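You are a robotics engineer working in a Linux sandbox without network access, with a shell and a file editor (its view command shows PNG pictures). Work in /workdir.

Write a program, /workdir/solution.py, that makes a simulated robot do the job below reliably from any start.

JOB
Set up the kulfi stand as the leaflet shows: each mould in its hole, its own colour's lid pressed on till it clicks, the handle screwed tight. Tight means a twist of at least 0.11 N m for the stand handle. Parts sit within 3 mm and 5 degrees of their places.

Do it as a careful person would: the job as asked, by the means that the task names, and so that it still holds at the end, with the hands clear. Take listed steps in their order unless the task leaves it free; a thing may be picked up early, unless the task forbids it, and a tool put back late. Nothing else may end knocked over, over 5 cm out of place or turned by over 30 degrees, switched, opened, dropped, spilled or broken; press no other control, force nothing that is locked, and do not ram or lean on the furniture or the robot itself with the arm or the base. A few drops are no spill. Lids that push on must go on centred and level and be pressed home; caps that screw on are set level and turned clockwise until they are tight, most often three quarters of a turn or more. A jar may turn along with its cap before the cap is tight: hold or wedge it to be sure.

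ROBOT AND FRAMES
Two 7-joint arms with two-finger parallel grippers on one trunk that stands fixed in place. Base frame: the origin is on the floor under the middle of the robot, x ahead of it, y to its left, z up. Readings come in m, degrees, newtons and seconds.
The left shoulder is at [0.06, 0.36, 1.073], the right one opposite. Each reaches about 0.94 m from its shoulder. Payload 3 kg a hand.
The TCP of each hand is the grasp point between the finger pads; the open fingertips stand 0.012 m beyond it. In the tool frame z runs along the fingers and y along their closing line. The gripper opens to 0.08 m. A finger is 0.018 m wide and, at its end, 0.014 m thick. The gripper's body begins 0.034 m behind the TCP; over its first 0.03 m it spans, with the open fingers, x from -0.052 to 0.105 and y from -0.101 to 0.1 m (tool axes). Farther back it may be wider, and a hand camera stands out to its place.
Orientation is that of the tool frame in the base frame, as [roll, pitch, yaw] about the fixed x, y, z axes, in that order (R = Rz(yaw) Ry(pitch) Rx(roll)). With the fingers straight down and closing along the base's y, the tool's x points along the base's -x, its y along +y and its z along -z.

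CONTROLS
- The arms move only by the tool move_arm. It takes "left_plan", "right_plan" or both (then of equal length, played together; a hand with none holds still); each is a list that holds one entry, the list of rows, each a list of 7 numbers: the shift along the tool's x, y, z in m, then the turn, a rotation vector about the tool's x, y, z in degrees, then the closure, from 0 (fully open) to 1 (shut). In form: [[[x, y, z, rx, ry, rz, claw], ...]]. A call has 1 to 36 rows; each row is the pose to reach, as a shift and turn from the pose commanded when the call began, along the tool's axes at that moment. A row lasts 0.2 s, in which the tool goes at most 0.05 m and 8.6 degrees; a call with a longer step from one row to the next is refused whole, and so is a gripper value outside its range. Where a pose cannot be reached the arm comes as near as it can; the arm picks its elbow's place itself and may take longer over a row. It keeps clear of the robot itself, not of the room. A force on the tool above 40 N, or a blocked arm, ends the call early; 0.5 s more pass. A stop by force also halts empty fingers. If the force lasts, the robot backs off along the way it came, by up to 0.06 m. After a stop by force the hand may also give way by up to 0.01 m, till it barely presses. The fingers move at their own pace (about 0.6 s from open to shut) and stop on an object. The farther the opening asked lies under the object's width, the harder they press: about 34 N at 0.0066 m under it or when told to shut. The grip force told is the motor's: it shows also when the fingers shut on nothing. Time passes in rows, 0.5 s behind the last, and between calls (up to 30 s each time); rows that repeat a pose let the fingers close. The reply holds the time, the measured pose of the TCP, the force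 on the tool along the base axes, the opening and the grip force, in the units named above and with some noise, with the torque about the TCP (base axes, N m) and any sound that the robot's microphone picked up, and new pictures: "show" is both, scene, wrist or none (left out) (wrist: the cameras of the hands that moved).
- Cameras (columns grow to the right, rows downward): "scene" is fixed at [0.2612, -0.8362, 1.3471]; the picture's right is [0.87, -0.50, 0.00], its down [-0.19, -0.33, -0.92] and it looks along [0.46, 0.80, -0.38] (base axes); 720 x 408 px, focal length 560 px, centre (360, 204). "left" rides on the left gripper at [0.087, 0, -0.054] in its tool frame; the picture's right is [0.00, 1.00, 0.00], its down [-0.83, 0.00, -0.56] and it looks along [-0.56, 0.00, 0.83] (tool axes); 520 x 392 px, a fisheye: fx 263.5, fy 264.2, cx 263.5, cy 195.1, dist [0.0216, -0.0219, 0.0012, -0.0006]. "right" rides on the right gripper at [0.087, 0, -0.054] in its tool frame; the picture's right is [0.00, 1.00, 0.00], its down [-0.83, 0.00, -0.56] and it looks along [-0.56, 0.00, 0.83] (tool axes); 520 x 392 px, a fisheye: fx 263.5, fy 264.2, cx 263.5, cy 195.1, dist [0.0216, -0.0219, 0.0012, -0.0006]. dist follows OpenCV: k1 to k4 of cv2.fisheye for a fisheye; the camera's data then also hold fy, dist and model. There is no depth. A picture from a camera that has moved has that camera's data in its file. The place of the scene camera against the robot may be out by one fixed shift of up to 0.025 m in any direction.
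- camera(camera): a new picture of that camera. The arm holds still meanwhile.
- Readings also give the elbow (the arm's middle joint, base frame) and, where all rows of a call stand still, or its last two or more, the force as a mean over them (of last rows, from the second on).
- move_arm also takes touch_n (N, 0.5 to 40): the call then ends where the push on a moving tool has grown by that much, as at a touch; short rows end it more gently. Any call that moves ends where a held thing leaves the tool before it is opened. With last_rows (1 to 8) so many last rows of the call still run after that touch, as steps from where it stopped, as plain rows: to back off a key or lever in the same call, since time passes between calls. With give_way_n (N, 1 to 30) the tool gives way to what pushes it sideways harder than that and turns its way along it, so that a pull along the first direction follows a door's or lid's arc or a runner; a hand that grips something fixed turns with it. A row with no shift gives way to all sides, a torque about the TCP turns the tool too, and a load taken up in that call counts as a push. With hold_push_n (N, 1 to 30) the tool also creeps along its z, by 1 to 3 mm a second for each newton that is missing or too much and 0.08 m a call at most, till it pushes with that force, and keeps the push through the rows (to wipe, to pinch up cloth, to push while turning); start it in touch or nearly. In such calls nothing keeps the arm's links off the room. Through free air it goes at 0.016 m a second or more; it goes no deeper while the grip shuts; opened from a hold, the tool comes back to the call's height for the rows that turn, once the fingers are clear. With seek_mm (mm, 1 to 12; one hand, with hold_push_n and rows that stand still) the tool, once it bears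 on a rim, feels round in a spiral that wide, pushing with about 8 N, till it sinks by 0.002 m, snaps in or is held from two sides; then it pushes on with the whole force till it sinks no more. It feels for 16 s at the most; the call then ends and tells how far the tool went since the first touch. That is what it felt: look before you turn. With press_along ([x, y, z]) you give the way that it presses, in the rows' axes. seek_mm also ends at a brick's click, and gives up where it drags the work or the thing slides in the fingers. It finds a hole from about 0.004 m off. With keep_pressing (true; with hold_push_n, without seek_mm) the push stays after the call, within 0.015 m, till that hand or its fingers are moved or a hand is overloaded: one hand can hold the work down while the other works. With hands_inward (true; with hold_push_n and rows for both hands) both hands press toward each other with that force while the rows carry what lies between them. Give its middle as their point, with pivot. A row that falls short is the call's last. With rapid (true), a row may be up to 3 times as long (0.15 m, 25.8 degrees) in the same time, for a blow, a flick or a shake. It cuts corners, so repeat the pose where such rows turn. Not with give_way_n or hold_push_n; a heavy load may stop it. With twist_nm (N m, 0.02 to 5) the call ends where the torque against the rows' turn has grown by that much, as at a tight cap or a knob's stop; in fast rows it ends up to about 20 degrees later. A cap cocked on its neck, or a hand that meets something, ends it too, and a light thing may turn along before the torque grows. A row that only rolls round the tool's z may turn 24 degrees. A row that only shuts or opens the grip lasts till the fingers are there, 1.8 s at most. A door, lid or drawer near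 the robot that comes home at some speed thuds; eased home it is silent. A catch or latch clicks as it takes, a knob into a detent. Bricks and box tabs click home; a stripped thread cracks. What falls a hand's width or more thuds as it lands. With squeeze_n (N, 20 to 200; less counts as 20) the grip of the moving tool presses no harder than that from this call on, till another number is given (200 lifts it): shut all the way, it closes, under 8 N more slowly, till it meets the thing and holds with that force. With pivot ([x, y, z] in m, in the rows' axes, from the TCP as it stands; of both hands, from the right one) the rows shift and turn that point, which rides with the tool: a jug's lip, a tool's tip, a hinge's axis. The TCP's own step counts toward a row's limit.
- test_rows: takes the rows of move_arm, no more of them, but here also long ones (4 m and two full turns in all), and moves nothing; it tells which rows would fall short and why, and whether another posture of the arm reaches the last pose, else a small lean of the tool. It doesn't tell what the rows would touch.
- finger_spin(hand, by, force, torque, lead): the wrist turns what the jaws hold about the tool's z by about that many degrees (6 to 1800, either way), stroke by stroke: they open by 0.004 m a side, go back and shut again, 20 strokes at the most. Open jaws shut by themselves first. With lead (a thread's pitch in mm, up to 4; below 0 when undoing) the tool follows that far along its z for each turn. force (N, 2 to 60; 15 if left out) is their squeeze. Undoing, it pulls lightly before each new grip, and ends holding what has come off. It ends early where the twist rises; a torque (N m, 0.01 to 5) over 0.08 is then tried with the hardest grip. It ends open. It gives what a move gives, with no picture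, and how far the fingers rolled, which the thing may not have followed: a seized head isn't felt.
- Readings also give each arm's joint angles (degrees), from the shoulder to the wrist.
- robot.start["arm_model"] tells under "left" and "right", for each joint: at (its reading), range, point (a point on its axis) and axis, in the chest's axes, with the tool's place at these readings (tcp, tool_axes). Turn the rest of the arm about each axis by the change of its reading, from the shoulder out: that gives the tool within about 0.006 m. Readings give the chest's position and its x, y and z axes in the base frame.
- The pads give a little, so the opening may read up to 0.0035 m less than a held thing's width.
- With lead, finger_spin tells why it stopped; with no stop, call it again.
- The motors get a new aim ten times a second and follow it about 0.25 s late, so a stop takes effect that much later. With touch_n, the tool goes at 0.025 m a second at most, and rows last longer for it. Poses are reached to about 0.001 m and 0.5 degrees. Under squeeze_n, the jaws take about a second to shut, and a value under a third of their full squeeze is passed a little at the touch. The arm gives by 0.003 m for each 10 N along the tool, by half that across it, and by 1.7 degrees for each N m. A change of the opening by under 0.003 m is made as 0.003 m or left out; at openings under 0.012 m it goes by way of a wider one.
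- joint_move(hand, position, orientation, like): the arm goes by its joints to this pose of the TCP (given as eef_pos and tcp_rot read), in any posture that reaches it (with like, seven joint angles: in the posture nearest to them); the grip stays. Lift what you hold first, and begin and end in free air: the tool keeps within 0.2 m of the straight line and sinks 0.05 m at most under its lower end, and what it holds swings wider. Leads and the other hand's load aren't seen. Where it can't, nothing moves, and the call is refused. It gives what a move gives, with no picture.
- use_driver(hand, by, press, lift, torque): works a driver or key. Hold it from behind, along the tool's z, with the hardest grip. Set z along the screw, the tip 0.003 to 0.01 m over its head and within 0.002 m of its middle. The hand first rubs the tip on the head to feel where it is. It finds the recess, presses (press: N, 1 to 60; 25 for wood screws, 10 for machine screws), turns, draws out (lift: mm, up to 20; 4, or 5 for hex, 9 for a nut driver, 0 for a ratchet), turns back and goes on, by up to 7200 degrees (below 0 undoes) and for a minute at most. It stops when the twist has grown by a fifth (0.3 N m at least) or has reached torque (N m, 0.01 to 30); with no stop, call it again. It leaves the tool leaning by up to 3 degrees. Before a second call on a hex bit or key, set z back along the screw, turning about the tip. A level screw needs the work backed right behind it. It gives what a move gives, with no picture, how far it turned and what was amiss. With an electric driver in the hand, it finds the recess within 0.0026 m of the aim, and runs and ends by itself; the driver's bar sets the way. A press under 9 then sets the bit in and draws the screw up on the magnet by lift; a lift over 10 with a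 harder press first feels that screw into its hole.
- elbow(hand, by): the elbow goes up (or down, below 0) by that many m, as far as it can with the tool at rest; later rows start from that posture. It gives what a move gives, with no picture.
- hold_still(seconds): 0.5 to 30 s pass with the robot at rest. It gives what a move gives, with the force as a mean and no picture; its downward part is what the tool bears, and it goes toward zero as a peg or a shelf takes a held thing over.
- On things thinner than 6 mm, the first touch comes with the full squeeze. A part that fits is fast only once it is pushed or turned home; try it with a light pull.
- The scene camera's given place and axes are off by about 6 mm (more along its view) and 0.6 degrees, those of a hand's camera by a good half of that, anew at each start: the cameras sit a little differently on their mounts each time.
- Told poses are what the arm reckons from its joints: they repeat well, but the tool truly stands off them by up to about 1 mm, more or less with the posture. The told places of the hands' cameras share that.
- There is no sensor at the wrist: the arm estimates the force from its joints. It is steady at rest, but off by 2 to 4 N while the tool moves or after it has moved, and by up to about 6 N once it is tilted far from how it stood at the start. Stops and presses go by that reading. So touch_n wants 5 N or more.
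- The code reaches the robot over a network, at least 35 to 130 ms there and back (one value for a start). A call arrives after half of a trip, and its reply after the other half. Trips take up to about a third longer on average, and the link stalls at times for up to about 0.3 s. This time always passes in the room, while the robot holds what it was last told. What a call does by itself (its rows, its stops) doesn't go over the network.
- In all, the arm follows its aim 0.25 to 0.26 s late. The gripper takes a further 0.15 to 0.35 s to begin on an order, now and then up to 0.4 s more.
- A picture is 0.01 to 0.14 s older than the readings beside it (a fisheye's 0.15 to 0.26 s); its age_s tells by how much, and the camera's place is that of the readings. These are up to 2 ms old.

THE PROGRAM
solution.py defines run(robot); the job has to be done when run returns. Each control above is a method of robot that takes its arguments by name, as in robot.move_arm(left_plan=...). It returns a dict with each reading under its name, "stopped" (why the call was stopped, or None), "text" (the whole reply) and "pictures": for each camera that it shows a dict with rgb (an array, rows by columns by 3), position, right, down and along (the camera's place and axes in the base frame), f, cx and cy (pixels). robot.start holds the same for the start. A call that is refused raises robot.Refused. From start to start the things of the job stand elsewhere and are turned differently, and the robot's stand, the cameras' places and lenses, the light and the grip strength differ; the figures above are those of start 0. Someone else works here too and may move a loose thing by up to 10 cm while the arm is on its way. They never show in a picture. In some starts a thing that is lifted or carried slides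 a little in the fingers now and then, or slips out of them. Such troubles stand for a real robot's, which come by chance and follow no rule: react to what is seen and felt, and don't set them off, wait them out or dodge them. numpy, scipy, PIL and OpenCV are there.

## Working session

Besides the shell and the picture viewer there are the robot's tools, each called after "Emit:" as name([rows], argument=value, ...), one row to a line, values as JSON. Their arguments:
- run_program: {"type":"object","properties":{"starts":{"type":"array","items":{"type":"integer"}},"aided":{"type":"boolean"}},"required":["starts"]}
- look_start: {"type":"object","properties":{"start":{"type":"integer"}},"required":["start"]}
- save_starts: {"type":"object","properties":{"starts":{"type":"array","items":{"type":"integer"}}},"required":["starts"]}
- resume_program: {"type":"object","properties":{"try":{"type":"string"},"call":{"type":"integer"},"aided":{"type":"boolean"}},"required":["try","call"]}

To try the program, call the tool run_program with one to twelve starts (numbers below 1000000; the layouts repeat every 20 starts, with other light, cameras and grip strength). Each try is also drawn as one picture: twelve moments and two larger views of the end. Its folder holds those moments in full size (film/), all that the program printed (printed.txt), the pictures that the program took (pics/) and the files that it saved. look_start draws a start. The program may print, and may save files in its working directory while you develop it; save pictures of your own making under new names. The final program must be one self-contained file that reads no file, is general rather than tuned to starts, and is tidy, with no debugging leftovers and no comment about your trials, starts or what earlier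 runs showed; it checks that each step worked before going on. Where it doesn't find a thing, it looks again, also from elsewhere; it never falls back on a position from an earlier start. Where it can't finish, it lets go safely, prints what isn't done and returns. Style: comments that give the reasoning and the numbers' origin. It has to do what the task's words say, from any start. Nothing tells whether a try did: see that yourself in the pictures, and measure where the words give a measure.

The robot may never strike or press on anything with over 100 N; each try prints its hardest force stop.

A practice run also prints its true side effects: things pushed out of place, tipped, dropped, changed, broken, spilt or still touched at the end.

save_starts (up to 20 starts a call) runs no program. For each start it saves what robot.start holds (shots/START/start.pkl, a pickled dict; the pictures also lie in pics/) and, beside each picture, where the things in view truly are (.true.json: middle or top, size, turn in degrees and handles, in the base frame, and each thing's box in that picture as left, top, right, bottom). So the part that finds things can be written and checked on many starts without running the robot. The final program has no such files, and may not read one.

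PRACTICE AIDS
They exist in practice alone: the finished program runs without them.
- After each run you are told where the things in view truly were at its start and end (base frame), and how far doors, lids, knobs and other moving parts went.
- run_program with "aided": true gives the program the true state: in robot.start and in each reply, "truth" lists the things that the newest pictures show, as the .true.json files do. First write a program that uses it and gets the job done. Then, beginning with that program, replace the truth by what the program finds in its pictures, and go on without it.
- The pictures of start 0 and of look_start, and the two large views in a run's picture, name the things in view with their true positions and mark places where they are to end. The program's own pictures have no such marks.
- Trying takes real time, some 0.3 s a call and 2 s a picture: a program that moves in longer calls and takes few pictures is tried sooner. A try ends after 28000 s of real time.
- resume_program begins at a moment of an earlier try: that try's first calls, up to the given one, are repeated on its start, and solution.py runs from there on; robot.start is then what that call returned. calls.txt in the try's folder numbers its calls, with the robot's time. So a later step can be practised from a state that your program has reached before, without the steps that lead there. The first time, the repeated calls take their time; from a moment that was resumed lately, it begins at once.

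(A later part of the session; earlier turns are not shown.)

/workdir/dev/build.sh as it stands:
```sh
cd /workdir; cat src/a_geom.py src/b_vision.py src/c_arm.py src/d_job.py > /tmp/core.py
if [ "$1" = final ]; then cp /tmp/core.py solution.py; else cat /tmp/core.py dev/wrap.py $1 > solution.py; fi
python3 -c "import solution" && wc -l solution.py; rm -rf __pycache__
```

```bash
cd /workdir && sed -n 1,380p src/d_job.py
```

```text
# --------------------------------------------------------------------------------------- job

# The leaflet leans back by this angle and stands behind the stand and the moulds.
LEAFLET_LEAN = 25
# The pads' opening on the way down and after letting go: the part's width and 4 to 6 mm a side.
OPENINGS = {"mould": 0.050, "lid": 0.054, "handle": 0.050}
# How far under the part's top the TCP holds it: as deep as leaves the fingertips over the plate.
GRIP_DEPTH = {"mould": -0.001, "lid": 0.0, "handle": 0.008}
# The TCP stands this far back from a grasp while the camera looks at the part.
HOVER = 0.07
ATTEMPTS = 4


def colour_for(hole):
    return "white" if hole is None else PLAN[hole]


def upright_grasps(kind, top, leans, azimuth):
    """Ways of holding an upright part from above, as (cost, tool pose, opening, lean).

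    Leaning the hand forward by some 10 degrees brings the far holes within reach and still keeps
    the camera over the near ones. Costs are in metres of clearance that the choice is worth.
    """
    at = top - GRIP_DEPTH[kind] * Z
    return [(2e-5 * abs(yaw - azimuth) + 1e-4 * abs(lean - 10), Pose(at, hand_axes(yaw, lean)), OPENINGS[kind], lean)
            for yaw, lean in product(range(-90, 91, 5), leans)]


def cone_grasps(mould):
    """Ways of taking a lying mould by the wide end of its cone, with the camera over its tip.

    Square across, the 0.2 m palm would land on the stand's plate at the moulds next to it. So the
    hand may be rolled about the mould, and skewed by as much as the mould can swivel between its
    chocks (26 degrees): the closing pads then turn it square.
    """
    middle, grasps = mould.backed(0.044).at, []
    for skew, roll, lean in product(range(-25, 26, 5), (-14, -7, 0, 7, 14), (0, 10, 20)):
        axis = turn(Z, skew) @ mould.axis
        tool = Pose(middle + 0.012 * axis, turn(axis, roll) @ hand_axes(bearing(axis), lean))
        cost = 1.2e-4 * abs(skew) + 2e-4 * abs(roll) + 5e-5 * abs(lean - 10)
        grasps.append((cost, tool.backed(0.005 + abs(roll) / 7000), 0.056 + abs(skew) / 1500,
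                       pointing(middle + 0.044 * axis, axis)))
    return grasps


class Job:
    def __init__(self, robot):
        self.arms = Arm(robot, "left"), Arm(robot, "right")
        self.stand = None
        self.leaflet_foot = None
        self.loose = []
        # What is in each hole; the key None is the stud.
        self.seated = {}
        self.clicked = set()
        self.tight = False

    def other(self, arm):
        return self.arms[arm is self.arms[0]]

    # ---- finding things

    def rest_pose(self, arm):
        """Over the arm's own tray, clear of the other arm's work, with the whole tray in view."""
        return arm.reachable(Pose(self.stand.at + (-0.07, 0.31 * arm.side, 0.17), hand_axes(0, 5)))

    def park(self, arm):
        arm.move(*arm.route(self.rest_pose(arm)))

    def find_stand(self):
        """Search the middle of the worktop, in the first pictures and then from other places."""
        near = Pose(np.array([0.65, 0, PLATE_TOP]), turn(Z, FIRST_HOLE))
        score, stand = best_fit(search_stand(arm.view(), near, 0.3, {}) for arm in self.arms)
        for x, y, arm in product((0.62, 0.54), (0.16, 0.26), self.arms):
            if score > 0.72:
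                break
            view = arm.look(Pose(np.array([x, y * arm.side, 1.15]), hand_axes(0, 10)))
            score, stand = best_fit([(score, stand), search_stand(view, near, 0.3, {})])
        if score < 0.55:
            raise Setback("the stand was not found")
        self.stand = stand

    def calibrate_camera(self, arm):
        """The cameras sit up to 6 mm off their told places; the lids need better than 1 mm."""
        views = []
        for yaw, lean in ((-70 * arm.side, 12), (0, 5), (55 * arm.side, 8)):
            pose = arm.reachable(Pose(self.stand.at + 0.115 * Z, hand_axes(yaw, lean)))
            views.append(arm.look(*arm.route(pose)))
        score, stand = search_stand(views[1], self.stand, 0.12, {})
        if score > 0.5:
            self.stand = stand
            score, error, stand = calibrate(views, stand)
        if score < 0.55:
            raise Setback(f"the {arm.name} camera's views of the stand do not agree")
        arm.mount_error, self.stand = error, stand

    def prepare(self):
        if self.stand is None:
            self.find_stand()
        for arm in self.arms:
            if arm.mount_error is ORIGIN:
                self.park(self.other(arm))
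                self.calibrate_camera(arm)
                self.park(arm)
        # The holes are all alike, so the first is whichever is nearest to where the leaflet shows it.
        offset = bearing(self.stand.axes[:, 0]) - FIRST_HOLE
        self.stand = Pose(self.stand.at, turn(Z, FIRST_HOLE + wrapped(offset, 60)))
        self.survey()
        mouths = [part.pose.at[0] + 0.02 for part in self.loose if part.kind == "mould"]
        self.leaflet_foot = np.array([max(self.stand.at[0] + 0.085, np.median(mouths or [0])), 0, WORKTOP])

    def note_loose(self, view, centre, half, kinds=tuple(SHAPES), colours=(*HUES, "white")):
        """Bring the list of loose parts up to date with what a view shows round a place."""
        for kind, colour in product(kinds, colours):
            if (kind == "handle") != (colour == "white"):
                continue
            # What is in the stand, or is printed on the leaflet behind it, is not loose.
            poses = [pose for pose in search_loose(view, kind, colour, centre, half)
                     if gap(STAND_SHAPE, self.stand, pose.at) > -0.005 and pose.at[0] < self.stand.at[0] + 0.2]
            for pose in poses[:1] if kind == "handle" else poses:
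                self.loose = [part for part in self.loose
                              if (part.kind, part.colour) != (kind, colour) or part.pose.distance(pose) > 0.03]
                self.loose.append(Part(kind, colour, pose))

    def survey(self):
        self.loose = []
        for arm in self.arms:
            view = arm.look(*arm.route(self.rest_pose(arm)))
            self.note_loose(view, view.tool.at, 0.28)

    def loose_parts(self, kind, colour):
        """The known loose parts of a kind and colour; if there is none, look again, also from elsewhere."""
        def known():
            return [part for part in self.loose if (part.kind, part.colour) == (kind, colour)]
        for shift, arm in product(((0, 0, 0), (0.05, -0.13, -0.03), (0.05, 0.13, 0), (-0.08, -0.2, 0)), self.arms):
            if known():
                break
            pose = arm.reachable(self.rest_pose(arm).shifted(np.multiply(shift, (1, arm.side, 1))))
            view = arm.look(*arm.route(pose), opening=FULL_OPENING)
            self.note_loose(view, view.tool.at, 0.28, (kind,), (colour,))
            self.park(arm)
        if not known():
            raise Setback(f"no loose {colour} {kind} was found")
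        return known()

    def track_stand(self, view, screens=()):
        """Measure where the stand is now; tells how far it is from where it was thought to be."""
        score, stand = fit(view, stand_outline(view, self.seated, screens), self.stand, STAND_LEEWAY)
        if score < 0.6:
            score, stand = best_fit([(score, stand), search_stand(view, self.stand, 0.13, self.seated, screens)])
        if score < 0.45:
            raise Setback("the stand is not in view")
        moved = max(hole_pose(stand, k).distance(hole_pose(self.stand, k)) for k in range(6))
        self.stand = stand
        return moved

    def track_held(self, view, holder):
        """Measure how a part sits in a hand. Between flat pads it can slide and pitch, but hardly anything else."""
        part, tool = holder.held, holder.pose
        outline = part_outline(view, part.shape, part.colour)

        def fit_from(x, z, pitch):
            guess = tool @ Pose(np.array([x, 0, z]), turn(Y, pitch)) @ part.pose
            return fit(view, outline, guess, (0.002, 0.0007, 0.002, 0.5, 2.5, 0.5), tool.axes)
        score, pose = fit_from(0, 0, 0)
        if score < 0.6:
            score, pose = best_fit(fit_from(*slide) for slide in product((0, -0.008, 0.008), (0, -0.008, 0.008), (0, -14, 14)))
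        pose = tool.inverse() @ pose
        # The pose at the grasp was seen from above and is the better one, unless the part has slid.
        slid = pose.distance(part.pose) > 0.002 or angle_between(pose.axis, part.pose.axis) > 4
        if score > 0.45 and (slid or part.kind == "mould"):
            part.pose = pose

    def shows_seated(self, view, hole, kind):
        """Whether the view shows that kind of part home in that hole."""
        solids = seated_solids(self.stand, {**self.seated, hole: kind})
        shape, pose = solids.pop(hole)
        outline = part_outline(view, shape, colour_for(hole), solids.values())
        score, found = fit(view, outline, pose, (0.001, 0.001, 0.001, 1, 1, 1), spans=(4, 3, 2))
        return score > 0.5 and found.distance(pose) < 0.003

    # ---- choosing grasps

    def clearance(self, tool, opening, solids):
        points = tool.world(hand_points(opening))
        leaflet = (self.leaflet_foot - points) @ (turn(Y, LEAFLET_LEAN) @ X)
        return min([leaflet.min()] + [gap(shape, pose, points).min() for shape, pose in solids])

    def roomiest(self, arm, grasps, solids, lift):
        """The best of some grasps and its merit, which is below zero if it collides or is out of reach."""
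        def merit(grasp):
            cost, tool, opening, _ = grasp
            too_far = max(0, arm.overreach(tool), arm.overreach(tool.shifted(lift * Z)))
            return min(self.clearance(tool, opening, solids), 0.012) - cost - 2 * too_far - max(0, arm.overturn(tool))
        best = max(grasps, key=merit)
        return merit(best) + best[0], best

    def plan_place(self, arm, kind, hole, leans=(5, 10, 15)):
        """How an arm holds a part that is home in a hole: (merit, tool pose, lean)."""
        top = hole_pose(self.stand, hole, SEATED_TOP[kind]).at
        solids = [solid for k, solid in seated_solids(self.stand, self.seated).items() if k != hole]
        grasps = upright_grasps(kind, top, leans, arm.azimuth(top))
        merit, (_, tool, _, lean) = self.roomiest(arm, grasps, solids, 0.1 if kind == "mould" else 0.05)
        return merit, tool, lean

    def plan_pick(self, arm, part, lean):
        """How an arm takes a loose part: (merit, tool pose, opening, the part's pose once the pads are on it)."""
        solids = [(STAND_SHAPE, self.stand), *seated_solids(self.stand, self.seated).values()]
        solids += [(p.shape, p.pose) for p in self.loose if p is not part and p.pose.distance(part.pose) < 0.22]
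        if part.kind == "mould":
            grasps = cone_grasps(part.pose)
        else:
            # Closing at over 50 degrees to the tray's front rim, a fingertip would land on that rim.
            grasps = [(cost + 0.005 * (abs(tool.axes[0, 1]) > 0.77), tool, opening, part.pose)
                      for cost, tool, opening, _ in upright_grasps(part.kind, part.pose.at, (lean,), 0)]
        merit, grasp = self.roomiest(arm, grasps, solids, HOVER)
        return merit, *grasp[1:]

    def nearest_arm(self, part):
        return min(self.arms, key=lambda arm: np.linalg.norm(part.pose.at - arm.shoulder))

    def choose_part(self, kind, hole):
        """Which part goes into a hole. Its twin goes into the hole opposite, so both must be in reach."""
        def merit(part, k):
            picker = self.nearest_arm(part)
            placer = self.other(picker) if kind == "mould" else picker
            top = hole_pose(self.stand, k, SEATED_TOP[kind])
            return -placer.overreach(Pose(top.at, hand_axes(placer.azimuth(top.at), 10)))
        parts = self.loose_parts(kind, colour_for(hole))
        if hole is None:
            return parts[0]
        opposite = (hole + 3) % 6
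        waiting = self.seated.get(opposite) != kind
        return max(parts, key=lambda part: min([merit(part, hole)] + [
            merit(twin, opposite) for twin in parts if twin is not part and waiting]))

    # ---- picking

    def pick(self, arm, part, lean=None):
        """Look at a part from close by, follow it if it was moved, take it and lift it clear."""
        for _ in range(3):
            _, tool, opening, _ = self.plan_pick(arm, part, lean)
            view = arm.look(*arm.route(arm.reachable(tool.backed(HOVER))), opening=FULL_OPENING)
            score, pose = fit_loose(view, part.kind, part.colour, part.pose)
            if score > 0.66 and pose.distance(part.pose) < 0.01:
                part.pose = pose
                break
            self.loose.remove(part)
            self.note_loose(view, part.pose.at, 0.16, (part.kind,), (part.colour,))
            expected = part.pose
            part = min(self.loose_parts(part.kind, part.colour), key=lambda p: p.pose.distance(expected))
            if part.pose.distance(expected) > 0.16:
                raise Setback(f"the {part.colour} {part.kind} is no longer where it was")
        else:
            raise Setback(f"the {part.colour} {part.kind} is not clear from close by")
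        merit, tool, opening, squared = self.plan_pick(arm, part, lean)
        if merit < -0.003:
            raise Setback(f"there is no room to take the {part.colour} {part.kind}")
        arm.move(tool.backed(0.05), opening=opening)
        # A touch in the last few millimetres is a fingertip on the tray's rim or a chock, and deep enough.
        if arm.feel(tool, 10):
            if arm.pose.distance(tool) > 0.005:
                raise Setback(f"the {arm.name} hand met something over the {part.colour} {part.kind}")
            arm.move(arm.aim.backed(0.001))
        self.take(arm, part, squared)
        self.loose.remove(part)
        arm.move(arm.aim.backed(0.03) if part.kind == "mould" else arm.aim.shifted(0.03 * Z), step=0.015)

    def take(self, arm, part, pose):
        """Shut the hand on a part at that pose and check by the opening that it has it."""
        # The thin moulds go oval in the full grip of 34 N.
        arm.grip(0, squeeze_n=24 if part.kind == "mould" else 200)
        least, most = {"mould": (0.027, 0.042), "lid": (0.041, 0.049), "handle": (0.026, 0.035)}[part.kind]
        if not least < arm.width < most:
            arm.grip(FULL_OPENING if arm.width > 0.05 else 0.06)
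            raise Setback(f"the {arm.name} hand missed the {part.colour} {part.kind}")
        # The pads centre it between them.
        local = arm.pose.inverse() @ pose
        arm.held = Part(part.kind, part.colour, pointing(local.at * (1, 0, 1), unit(local.axis * (1, 0, 1))))

    def let_go(self, arm, opening):
        arm.held = None
        arm.grip(opening)

    def hand_over(self, giver, taker, lean):
        """Pass a mould over the stand, its mouth tilted towards the taker so that the two palms stay apart."""
        mouth = self.stand.at + (-0.04, 0.02 * taker.side, 0.148)
        axis = turn(X, -36 * taker.side) @ Z
        giver.move(giver.reachable(giver.aim.raised_to(TRAVEL_HEIGHT - 0.02)),
                   self.tool_for(giver, hand_axes(90 * taker.side, 55), mouth, axis))
        self.track_held(giver.look(), giver)

        def neck_grasp():
            mould = giver.pose @ giver.held.pose
            axes = swing(Z, mould.axis) @ hand_axes(-90 * taker.side, lean)
            return Pose(mould.backed(GRIP_DEPTH["mould"]).at, axes), mould
        tool, mould = neck_grasp()
        view = taker.look(tool.shifted(0.12 * mould.axis), tool.shifted(0.045 * mould.axis), opening=0.064)
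        giver.grip(0)
        self.track_held(view, giver)
        tool, mould = neck_grasp()
        taker.move(tool.shifted(0.025 * mould.axis))
        if taker.feel(tool, 10):
            raise Setback("the hands met at the handover")
        self.take(taker, giver.held, mould)
        self.let_go(giver, 0.06)
        giver.move(giver.aim.backed(0.08), self.rest_pose(giver))

    # ---- placing

    @staticmethod
    def tool_for(arm, axes, top, axis=Z):
        """The tool pose, with about these axes, that puts the held part's top at a place and its axis that way."""
        axes = swing(axes @ arm.held.pose.axis, axis) @ axes
        return Pose(top - axes @ arm.held.pose.at, axes)

    def line_up(self, arm, hole, lean, height):
        """Hold the part upright that high over its place, as measured there; gives the tool pose that seats it."""
        kind = arm.held.kind

        def seat():
            return self.tool_for(arm, tool.axes, hole_pose(self.stand, hole, SEATED_TOP[kind]).at)
        for _ in range(3):
            _, tool, _ = self.plan_place(arm, kind, hole, (lean,))
            view = arm.look(*arm.route(arm.reachable(seat().shifted(height * Z))))
            self.track_held(view, arm)
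            if self.track_stand(view, [(arm.held.shape, arm.pose @ arm.held.pose)]) < 0.01:
                return seat()
        raise Setback("the stand does not stay in its place")

    def back_out_and_look(self, arm, kind):
        self.let_go(arm, OPENINGS[kind])
        above = arm.reachable(arm.aim.shifted(0.075 * Z))
        return arm.look(arm.aim.shifted(0.03 * Z), above)

    def confirm(self, view, hole, kind):
        before = dict(self.seated)
        self.seated[hole] = kind
        try:
            self.track_stand(view)
        finally:
            self.seated = before
        if not self.shows_seated(view, hole, kind):
            raise Setback(f"the {colour_for(hole)} {kind} does not sit in its place")
        self.seated[hole] = kind

    def set_mould(self, hole):
        part = self.choose_part("mould", hole)
        giver = self.nearest_arm(part)
        taker = self.other(giver)
        _, _, lean = self.plan_place(taker, "mould", hole)
        self.park(taker)
        self.pick(giver, part)
        self.hand_over(giver, taker, lean)
        for _ in range(3):
            seat = self.line_up(taker, hole, lean, 0.1)
            taker.move(seat.shifted(0.08 * Z))
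            # The cone has millimetres of play until the end, so an early touch means that it is off.
            if not taker.feel(seat.shifted(0.008 * Z), 10):
                taker.feel(seat.shifted(-0.005 * Z), 6, step=0.002)
            if taker.pose.at[2] < seat.at[2] + 0.005:
                break
            taker.move(taker.reachable(taker.aim.raised_to(seat.at[2] + 0.1)))
        else:
            raise Setback(f"the {part.colour} mould does not go into its hole")
        self.confirm(self.back_out_and_look(taker, "mould"), hole, "mould")

    def lower_on(self, arm, hole, lean, slack):
        """Set a lid on its mould or the handle on its stud, to within slack of being home."""
        for attempt in range(3):
            seat = self.line_up(arm, hole, lean, 0.045)
            arm.move(seat.shifted(0.022 * Z), rest=1)
            arm.feel(seat.shifted(-0.006 * Z), 7, step=0.003)
            if attempt and arm.pose.at[2] > seat.at[2] + slack:
                # It stands on the rim again although it looked right: feel for the way in.
                arm.press(10, [np.zeros(6)] * 2, seek_mm=4)
                arm.ease()
            if arm.pose.at[2] < seat.at[2] + slack:
                return
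            arm.move(arm.aim.raised_to(seat.at[2] + 0.045))
        raise Setback(f"the {arm.held.colour} {arm.held.kind} does not go on")
```

```bash
cd /workdir && sed -n '381,$p' src/d_job.py
```

```text
    def press_lid(self, arm, hole, force):
        arm.press(force, [np.zeros(6)] * 8)
        if arm.heard("snap", "click"):
            self.clicked.add(hole)
        arm.ease()

    def set_lid(self, hole):
        part = self.choose_part("lid", hole)
        arm = self.nearest_arm(part)
        _, _, lean = self.plan_place(arm, "lid", hole)
        self.park(self.other(arm))
        self.pick(arm, part, lean)
        self.lower_on(arm, hole, lean, 0.006)
        # It clicks at about 18 N, and slides in the pads at about 30 N.
        self.press_lid(arm, hole, 24)
        self.confirm(self.back_out_and_look(arm, "lid"), hole, "lid")

    def set_handle(self, hole):
        part = self.choose_part("handle", hole)
        arm = self.nearest_arm(part)
        _, _, lean = self.plan_place(arm, "handle", hole)
        self.park(self.other(arm))
        self.pick(arm, part, lean)
        # On the thread's start it stands 4 mm higher than when tight, on top of the stud 12 mm.
        self.lower_on(arm, hole, lean, 0.008)
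        self.back_out_and_look(arm, "handle")
        self.seated[hole] = "handle"

    def tighten(self):
        """Screw the handle down in strokes, pressing on it so that friction holds the stand."""
        top = hole_pose(self.stand, None, SEATED_TOP["handle"] + 0.004).at
        arm = min(self.arms, key=lambda a: a.overreach(Pose(top, hand_axes(0, 0))))
        self.park(self.other(arm))
        # The last joint's range is centred 45 degrees inwards of the arm's direction.
        middle = arm.azimuth(top) - 45 * arm.side
        view = arm.look(*arm.route(arm.reachable(Pose(top + 0.04 * Z, hand_axes(middle, 0)))), opening=OPENINGS["handle"])
        self.track_stand(view)
        top = hole_pose(self.stand, None, SEATED_TOP["handle"] + 0.004).at
        grasp = Pose(top - GRIP_DEPTH["handle"] * Z, hand_axes(middle, 0))
        arm.move(grasp.shifted(0.025 * Z))
        if arm.feel(grasp, 10):
            raise Setback(f"the {arm.name} hand met something over the handle")
        yaw, turned = middle, 0
        while turned < 2000:
            stroke = 240 if turned < 700 else 180
            self.wind_back(arm, middle + 120 - yaw)
            self.take(arm, Part("handle", "white", ORIGIN), pointing(top))
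            arm.press(13, [np.zeros(6)] * 3)
            pace = 20 if turned < 700 else 6
            stopped = arm.press(13, [(0, 0, 0, 0, 0, a) for a in range(pace, stroke + 1, pace)], twist_nm=0.25)
            yaw = middle + wrapped(bearing(np.cross(arm.pose.axes[:, 1], Z)) - middle)
            turned += middle + 120 - yaw
            if stopped:
                arm.press(13, [(0, 0, 0, 0, 0, a) for a in (2, 4, 6, 6, 6, 6)])
                yaw -= 6
                self.tight = arm.torque[2] > 0.2
            arm.ease()
            self.let_go(arm, OPENINGS["handle"])
            if self.tight:
                break
        view = arm.look(arm.aim.shifted(0.03 * Z), arm.reachable(arm.aim.shifted(0.06 * Z)))
        self.wind_back(arm, middle - yaw)
        self.track_stand(view)
        if not self.tight:
            raise Setback("the handle does not come tight")

    @staticmethod
    def wind_back(arm, degrees):
        """Turn the open hand anticlockwise about its own axis."""
        count = int(abs(degrees) / 22) + 1
        arm.play([(0, 0, 0, 0, 0, -degrees * k / count) for k in range(1, count + 1)])
        arm.aim = Pose(arm.aim.at, arm.aim.axes @ turn(Z, -degrees))

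    # ---- the whole job

    def recover(self):
        for arm in self.arms:
            if arm.held:
                self.let_go(arm, FULL_OPENING)
            arm.move(arm.aim.backed(0.04))
        for arm in self.arms:
            self.park(arm)

    def attempt(self, step, *arguments):
        for _ in range(ATTEMPTS):
            try:
                step(*arguments)
                return True
            except Setback as setback:
                print(f"Setback: {setback}.")
                self.recover()
        return False

    def work(self):
        if not self.attempt(self.prepare):
            return
        for hole in ORDER:
            self.attempt(self.set_mould, hole)
        self.survey()
        for hole in ORDER:
            if hole in self.seated:
                self.attempt(self.set_lid, hole)
        if self.attempt(self.set_handle, None):
            self.attempt(self.tighten)
        for arm in self.arms:
            self.park(arm)


def run(robot):
    job = Job(robot)
    job.work()
    print(job.seated, job.clicked, job.tight)
```

```bash
cd /workdir && sh dev/build.sh
```

```text
1221 solution.py
```

Emit:
run_program(starts=[16,7,0,12], aided=true)

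```text
start 16: the program ran to its end; ended at 572 s after 274 calls; force stops 0; side effects: none; picture: runs/010_start16/film.png
truly, at the start (base frame, m): kulfi stand middle [0.699, -0.136, 0.907], turned -93.0 degrees; green kulfi mould middle [0.727, 0.211, 0.882], turned -88.0 degrees; orange kulfi mould middle [0.726, 0.131, 0.882], turned -88.0 degrees; pink kulfi mould middle [0.725, 0.051, 0.882], turned -88.0 degrees; green kulfi mould middle [0.715, -0.375, 0.882], turned -88.0 degrees; orange kulfi mould middle [0.715, -0.455, 0.882], turned -88.0 degrees; pink kulfi mould middle [0.715, -0.295, 0.882], turned -88.0 degrees; green mould lid middle [0.62, 0.053, 0.873], turned 179.0 degrees; orange mould lid middle [0.623, 0.213, 0.873], turned 179.0 degrees; pink mould lid middle [0.621, 0.133, 0.873], turned 179.0 degrees; green mould lid middle [0.611, -0.375, 0.873], turned 180.0 degrees; orange mould lid middle [0.611, -0.455, 0.873], turned 180.0 degrees; pink mould lid middle [0.611, -0.295, 0.873], turned 180.0 degrees; stand handle middle [0.694, -0.565, 0.902], turned -167.0 degrees; grey tray middle [0.673, -0.375, 0.866], turned -90.0 degrees; potato middle [0.66, 0.59, 0.886], turned -180.0 degrees
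truly, at the end (base frame, m): kulfi stand middle [0.693, -0.14, 0.907], turned -101.0 degrees; green kulfi mould middle [0.681, -0.198, 0.916], turned 113.0 degrees; orange kulfi mould middle [0.739, -0.178, 0.916], turned 145.0 degrees; pink kulfi mould middle [0.75, -0.12, 0.916], turned 117.0 degrees; green kulfi mould middle [0.704, -0.081, 0.916], turned 80.0 degrees; orange kulfi mould middle [0.648, -0.1, 0.916], turned 44.0 degrees; pink kulfi mould middle [0.635, -0.159, 0.916], turned 65.0 degrees; green mould lid middle [0.704, -0.081, 0.955], turned 159.0 degrees; orange mould lid middle [0.648, -0.1, 0.955], turned -142.0 degrees; pink mould lid middle [0.635, -0.159, 0.955], turned 124.0 degrees; green mould lid middle [0.681, -0.198, 0.955], turned -176.0 degrees; orange mould lid middle [0.739, -0.178, 0.955], turned -127.0 degrees; pink mould lid middle [0.75, -0.12, 0.955], turned 106.0 degrees; stand handle middle [0.693, -0.14, 0.98], turned -152.0 degrees; blue tray middle [0.683, 0.132, 0.866], turned -91.0 degrees; grey tray middle [0.673, -0.375, 0.866], turned -90.0 degrees
truly, parts that move: kitchen scale tare button slides from 0 (shut) to 2 (open) mm: -0 at the start, -0 to -0 on the way, -0 at the end
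572 {0: 'lid', 5: 'lid', 4: 'lid', 3: 'lid', 2: 'lid', 1: 'lid', None: 'handle'} {0, 1, 2, 3, 4, 5} True

start 7: the program ran to its end; ended at 61 s after 32 calls; force stops 0; side effects: none; picture: runs/010_start7/film.png
truly, at the start (base frame, m): kulfi stand middle [0.745, 0.03, 0.907], turned -90.0 degrees; green kulfi mould middle [0.768, 0.354, 0.882], turned -85.0 degrees; orange kulfi mould middle [0.772, 0.274, 0.882], turned -85.0 degrees; pink kulfi mould middle [0.776, 0.194, 0.882], turned -85.0 degrees; green kulfi mould middle [0.77, -0.207, 0.882], turned -88.0 degrees; orange kulfi mould middle [0.769, -0.287, 0.882], turned -88.0 degrees; pink kulfi mould middle [0.771, -0.127, 0.882], turned -88.0 degrees; green mould lid middle [0.672, 0.188, 0.873], turned -177.0 degrees; orange mould lid middle [0.664, 0.348, 0.873], turned -177.0 degrees; pink mould lid middle [0.668, 0.268, 0.873], turned -177.0 degrees; green mould lid middle [0.665, -0.205, 0.873], turned 179.0 degrees; orange mould lid middle [0.664, -0.285, 0.873], turned 179.0 degrees; pink mould lid middle [0.666, -0.125, 0.873], turned 179.0 degrees; stand handle middle [0.719, -0.377, 0.902], turned 179.0 degrees; blue tray middle [0.73, 0.271, 0.866], turned -87.0 degrees; kitchen scale tare button middle [0.664, 0.475, 0.879], slid to -0.0 (shut 0.0, open 0.002)
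truly, at the end (base frame, m): kulfi stand middle [0.745, 0.03, 0.907], turned -90.0 degrees; green kulfi mould middle [0.768, 0.354, 0.882], turned -85.0 degrees; orange kulfi mould middle [0.772, 0.274, 0.882], turned -85.0 degrees; pink kulfi mould middle [0.776, 0.194, 0.882], turned -85.0 degrees; green kulfi mould middle [0.77, -0.207, 0.882], turned -88.0 degrees; orange kulfi mould middle [0.769, -0.287, 0.882], turned -88.0 degrees; pink kulfi mould middle [0.771, -0.127, 0.882], turned -88.0 degrees; green mould lid middle [0.672, 0.188, 0.873], turned -177.0 degrees; orange mould lid middle [0.664, 0.348, 0.873], turned -177.0 degrees; pink mould lid middle [0.668, 0.268, 0.873], turned -177.0 degrees; green mould lid middle [0.665, -0.205, 0.873], turned 179.0 degrees; orange mould lid middle [0.664, -0.285, 0.873], turned 179.0 degrees; pink mould lid middle [0.666, -0.125, 0.873], turned 179.0 degrees; stand handle middle [0.719, -0.377, 0.902], turned 179.0 degrees; grey tray middle [0.727, -0.206, 0.866], turned -91.0 degrees; blue tray middle [0.73, 0.271, 0.866], turned -87.0 degrees
truly, parts that move: kitchen scale tare button slides from 0 (shut) to 2 (open) mm: -0 at the start, -0 to -0 on the way, -0 at the end
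11 Setback: the left camera's views of the stand do not agree.
26 Setback: the left camera's views of the stand do not agree.
40 Setback: the left camera's views of the stand do not agree.
55 Setback: the left camera's views of the stand do not agree.
61 {} set() False

start 0: the program ran to its end; ended at 77 s after 35 calls; force stops 0; side effects: none; picture: runs/010_start0/film.png
truly, at the start (base frame, m): kulfi stand middle [0.744, -0.002, 0.907], turned -90.0 degrees; green kulfi mould middle [0.783, 0.31, 0.882], turned -88.0 degrees; orange kulfi mould middle [0.783, 0.23, 0.882], turned -88.0 degrees; pink kulfi mould middle [0.783, 0.15, 0.882], turned -88.0 degrees; green kulfi mould middle [0.772, -0.274, 0.882], turned -87.0 degrees; orange kulfi mould middle [0.772, -0.354, 0.882], turned -87.0 degrees; pink kulfi mould middle [0.772, -0.194, 0.882], turned -87.0 degrees; green mould lid middle [0.678, 0.15, 0.873], turned 180.0 degrees; orange mould lid middle [0.678, 0.31, 0.873], turned 180.0 degrees; pink mould lid middle [0.678, 0.23, 0.873], turned 180.0 degrees; green mould lid middle [0.668, -0.274, 0.873], turned -180.0 degrees; orange mould lid middle [0.668, -0.354, 0.873], turned -180.0 degrees; pink mould lid middle [0.668, -0.194, 0.873], turned -180.0 degrees; stand handle middle [0.764, -0.475, 0.902], turned -178.0 degrees; grey tray middle [0.73, -0.274, 0.866], turned -90.0 degrees; blue tray middle [0.74, 0.23, 0.866], turned -90.0 degrees
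truly, at the end (base frame, m): kulfi stand middle [0.744, -0.002, 0.907], turned -90.0 degrees; green kulfi mould middle [0.783, 0.31, 0.882], turned -88.0 degrees; orange kulfi mould middle [0.783, 0.23, 0.882], turned -88.0 degrees; pink kulfi mould middle [0.783, 0.15, 0.882], turned -88.0 degrees; green kulfi mould middle [0.772, -0.274, 0.882], turned -87.0 degrees; orange kulfi mould middle [0.772, -0.354, 0.882], turned -87.0 degrees; pink kulfi mould middle [0.793, 0.019, 0.96], turned 56.0 degrees; green mould lid middle [0.678, 0.15, 0.873], turned 180.0 degrees; orange mould lid middle [0.678, 0.31, 0.873], turned 180.0 degrees; pink mould lid middle [0.678, 0.23, 0.873], turned 180.0 degrees; green mould lid middle [0.668, -0.274, 0.873], turned -180.0 degrees; orange mould lid middle [0.668, -0.354, 0.873], turned -180.0 degrees; pink mould lid middle [0.668, -0.194, 0.873], turned -180.0 degrees; stand handle middle [0.764, -0.475, 0.902], turned -178.0 degrees; kulfi stand leaflet middle [0.955, -0.02, 0.993], turned -90.0 degrees; grey tray middle [0.73, -0.274, 0.866], turned -90.0 degrees
truly, parts that move: kitchen scale tare button slides from 0 (shut) to 2 (open) mm: -0 at the start, -0 to -0 on the way, -0 at the end
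75 Setback: the left arm fell short.
bove exception, another exception occurred:

Traceback (most recent call last):
  File "solution.py", line 1218, in run
    try: _run(_Robot(robot))
         ~~~~^^^^^^^^^^^^^^^
  File "solution.py", line 1150, in run
    job.work()
    ~~~~~~~~^^
  File "solution.py", line 1137, in work
    self.attempt(self.set_mould, hole)
    ~~~~~~~~~~~~^^^^^^^^^^^^^^^^^^^^^^
  File "solution.py", line 1130, in attempt
    self.recover()
    ~~~~~~~~~~~~^^
  File "solution.py", line 1119, in recover
    arm.move(arm.aim.backed(0.04))
    ~~~~~~~~^^^^^^^^^^^^^^^^^^^^^^
  File "solution.py", line 622, in move
    raise Setback(f"the {self.name} arm fell short")
<run_path>.Setback: the left arm fell short

start 12: the program ran to its end; ended at 70 s after 37 calls; force stops 0; side effects: none; picture: runs/010_start12/film.png
truly, at the start (base frame, m): kulfi stand middle [0.597, -0.02, 0.907], turned -13.0 degrees; green kulfi mould middle [0.682, 0.31, 0.882], turned -88.0 degrees; orange kulfi mould middle [0.682, 0.23, 0.882], turned -88.0 degrees; pink kulfi mould middle [0.682, 0.15, 0.882], turned -88.0 degrees; green kulfi mould middle [0.682, -0.27, 0.882], turned -88.0 degrees; orange kulfi mould middle [0.682, -0.35, 0.882], turned -88.0 degrees; pink kulfi mould middle [0.682, -0.19, 0.882], turned -88.0 degrees; green mould lid middle [0.578, 0.15, 0.873], turned 180.0 degrees; orange mould lid middle [0.578, 0.31, 0.873], turned -180.0 degrees; pink mould lid middle [0.578, 0.23, 0.873], turned 180.0 degrees; green mould lid middle [0.578, -0.27, 0.873], turned 180.0 degrees; orange mould lid middle [0.578, -0.35, 0.873], turned 180.0 degrees; pink mould lid middle [0.578, -0.19, 0.873], turned -180.0 degrees;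 stand handle middle [0.629, -0.455, 0.902], turned -176.0 degrees; grey tray middle [0.64, -0.27, 0.866], turned -90.0 degrees; handle holder middle [0.629, -0.455, 0.869], turned -86.0 degrees
truly, at the end (base frame, m): kulfi stand middle [0.597, -0.02, 0.907], turned -13.0 degrees; green kulfi mould middle [0.682, 0.31, 0.882], turned -88.0 degrees; orange kulfi mould middle [0.682, 0.23, 0.882], turned -88.0 degrees; pink kulfi mould middle [0.682, 0.15, 0.882], turned -88.0 degrees; green kulfi mould middle [0.682, -0.27, 0.882], turned -88.0 degrees; orange kulfi mould middle [0.682, -0.35, 0.882], turned -88.0 degrees; pink kulfi mould middle [0.682, -0.19, 0.882], turned -88.0 degrees; green mould lid middle [0.578, 0.15, 0.873], turned 180.0 degrees; orange mould lid middle [0.578, 0.31, 0.873], turned -180.0 degrees; pink mould lid middle [0.578, 0.23, 0.873], turned 180.0 degrees; green mould lid middle [0.578, -0.27, 0.873], turned 180.0 degrees; orange mould lid middle [0.578, -0.35, 0.873], turned 180.0 degrees; pink mould lid middle [0.578, -0.19, 0.873], turned -180.0 degrees; stand handle middle [0.629, -0.455, 0.902], turned -176.0 degrees; kitchen scale tare button middle [0.564, 0.425, 0.879], slid to -0.0 (shut 0.0, open 0.002); grey tray middle [0.64, -0.27, 0.866], turned -90.0 degrees
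truly, parts that move: kitchen scale tare button slides from 0 (shut) to 2 (open) mm: -0 at the start, -0 to -0 on the way, -0 at the end
22 Setback: the right camera's views of the stand do not agree.
36 Setback: the right camera's views of the stand do not agree.
50 Setback: the right camera's views of the stand do not agree.
64 Setback: the right camera's views of the stand do not agree.
70 {} set() False
```

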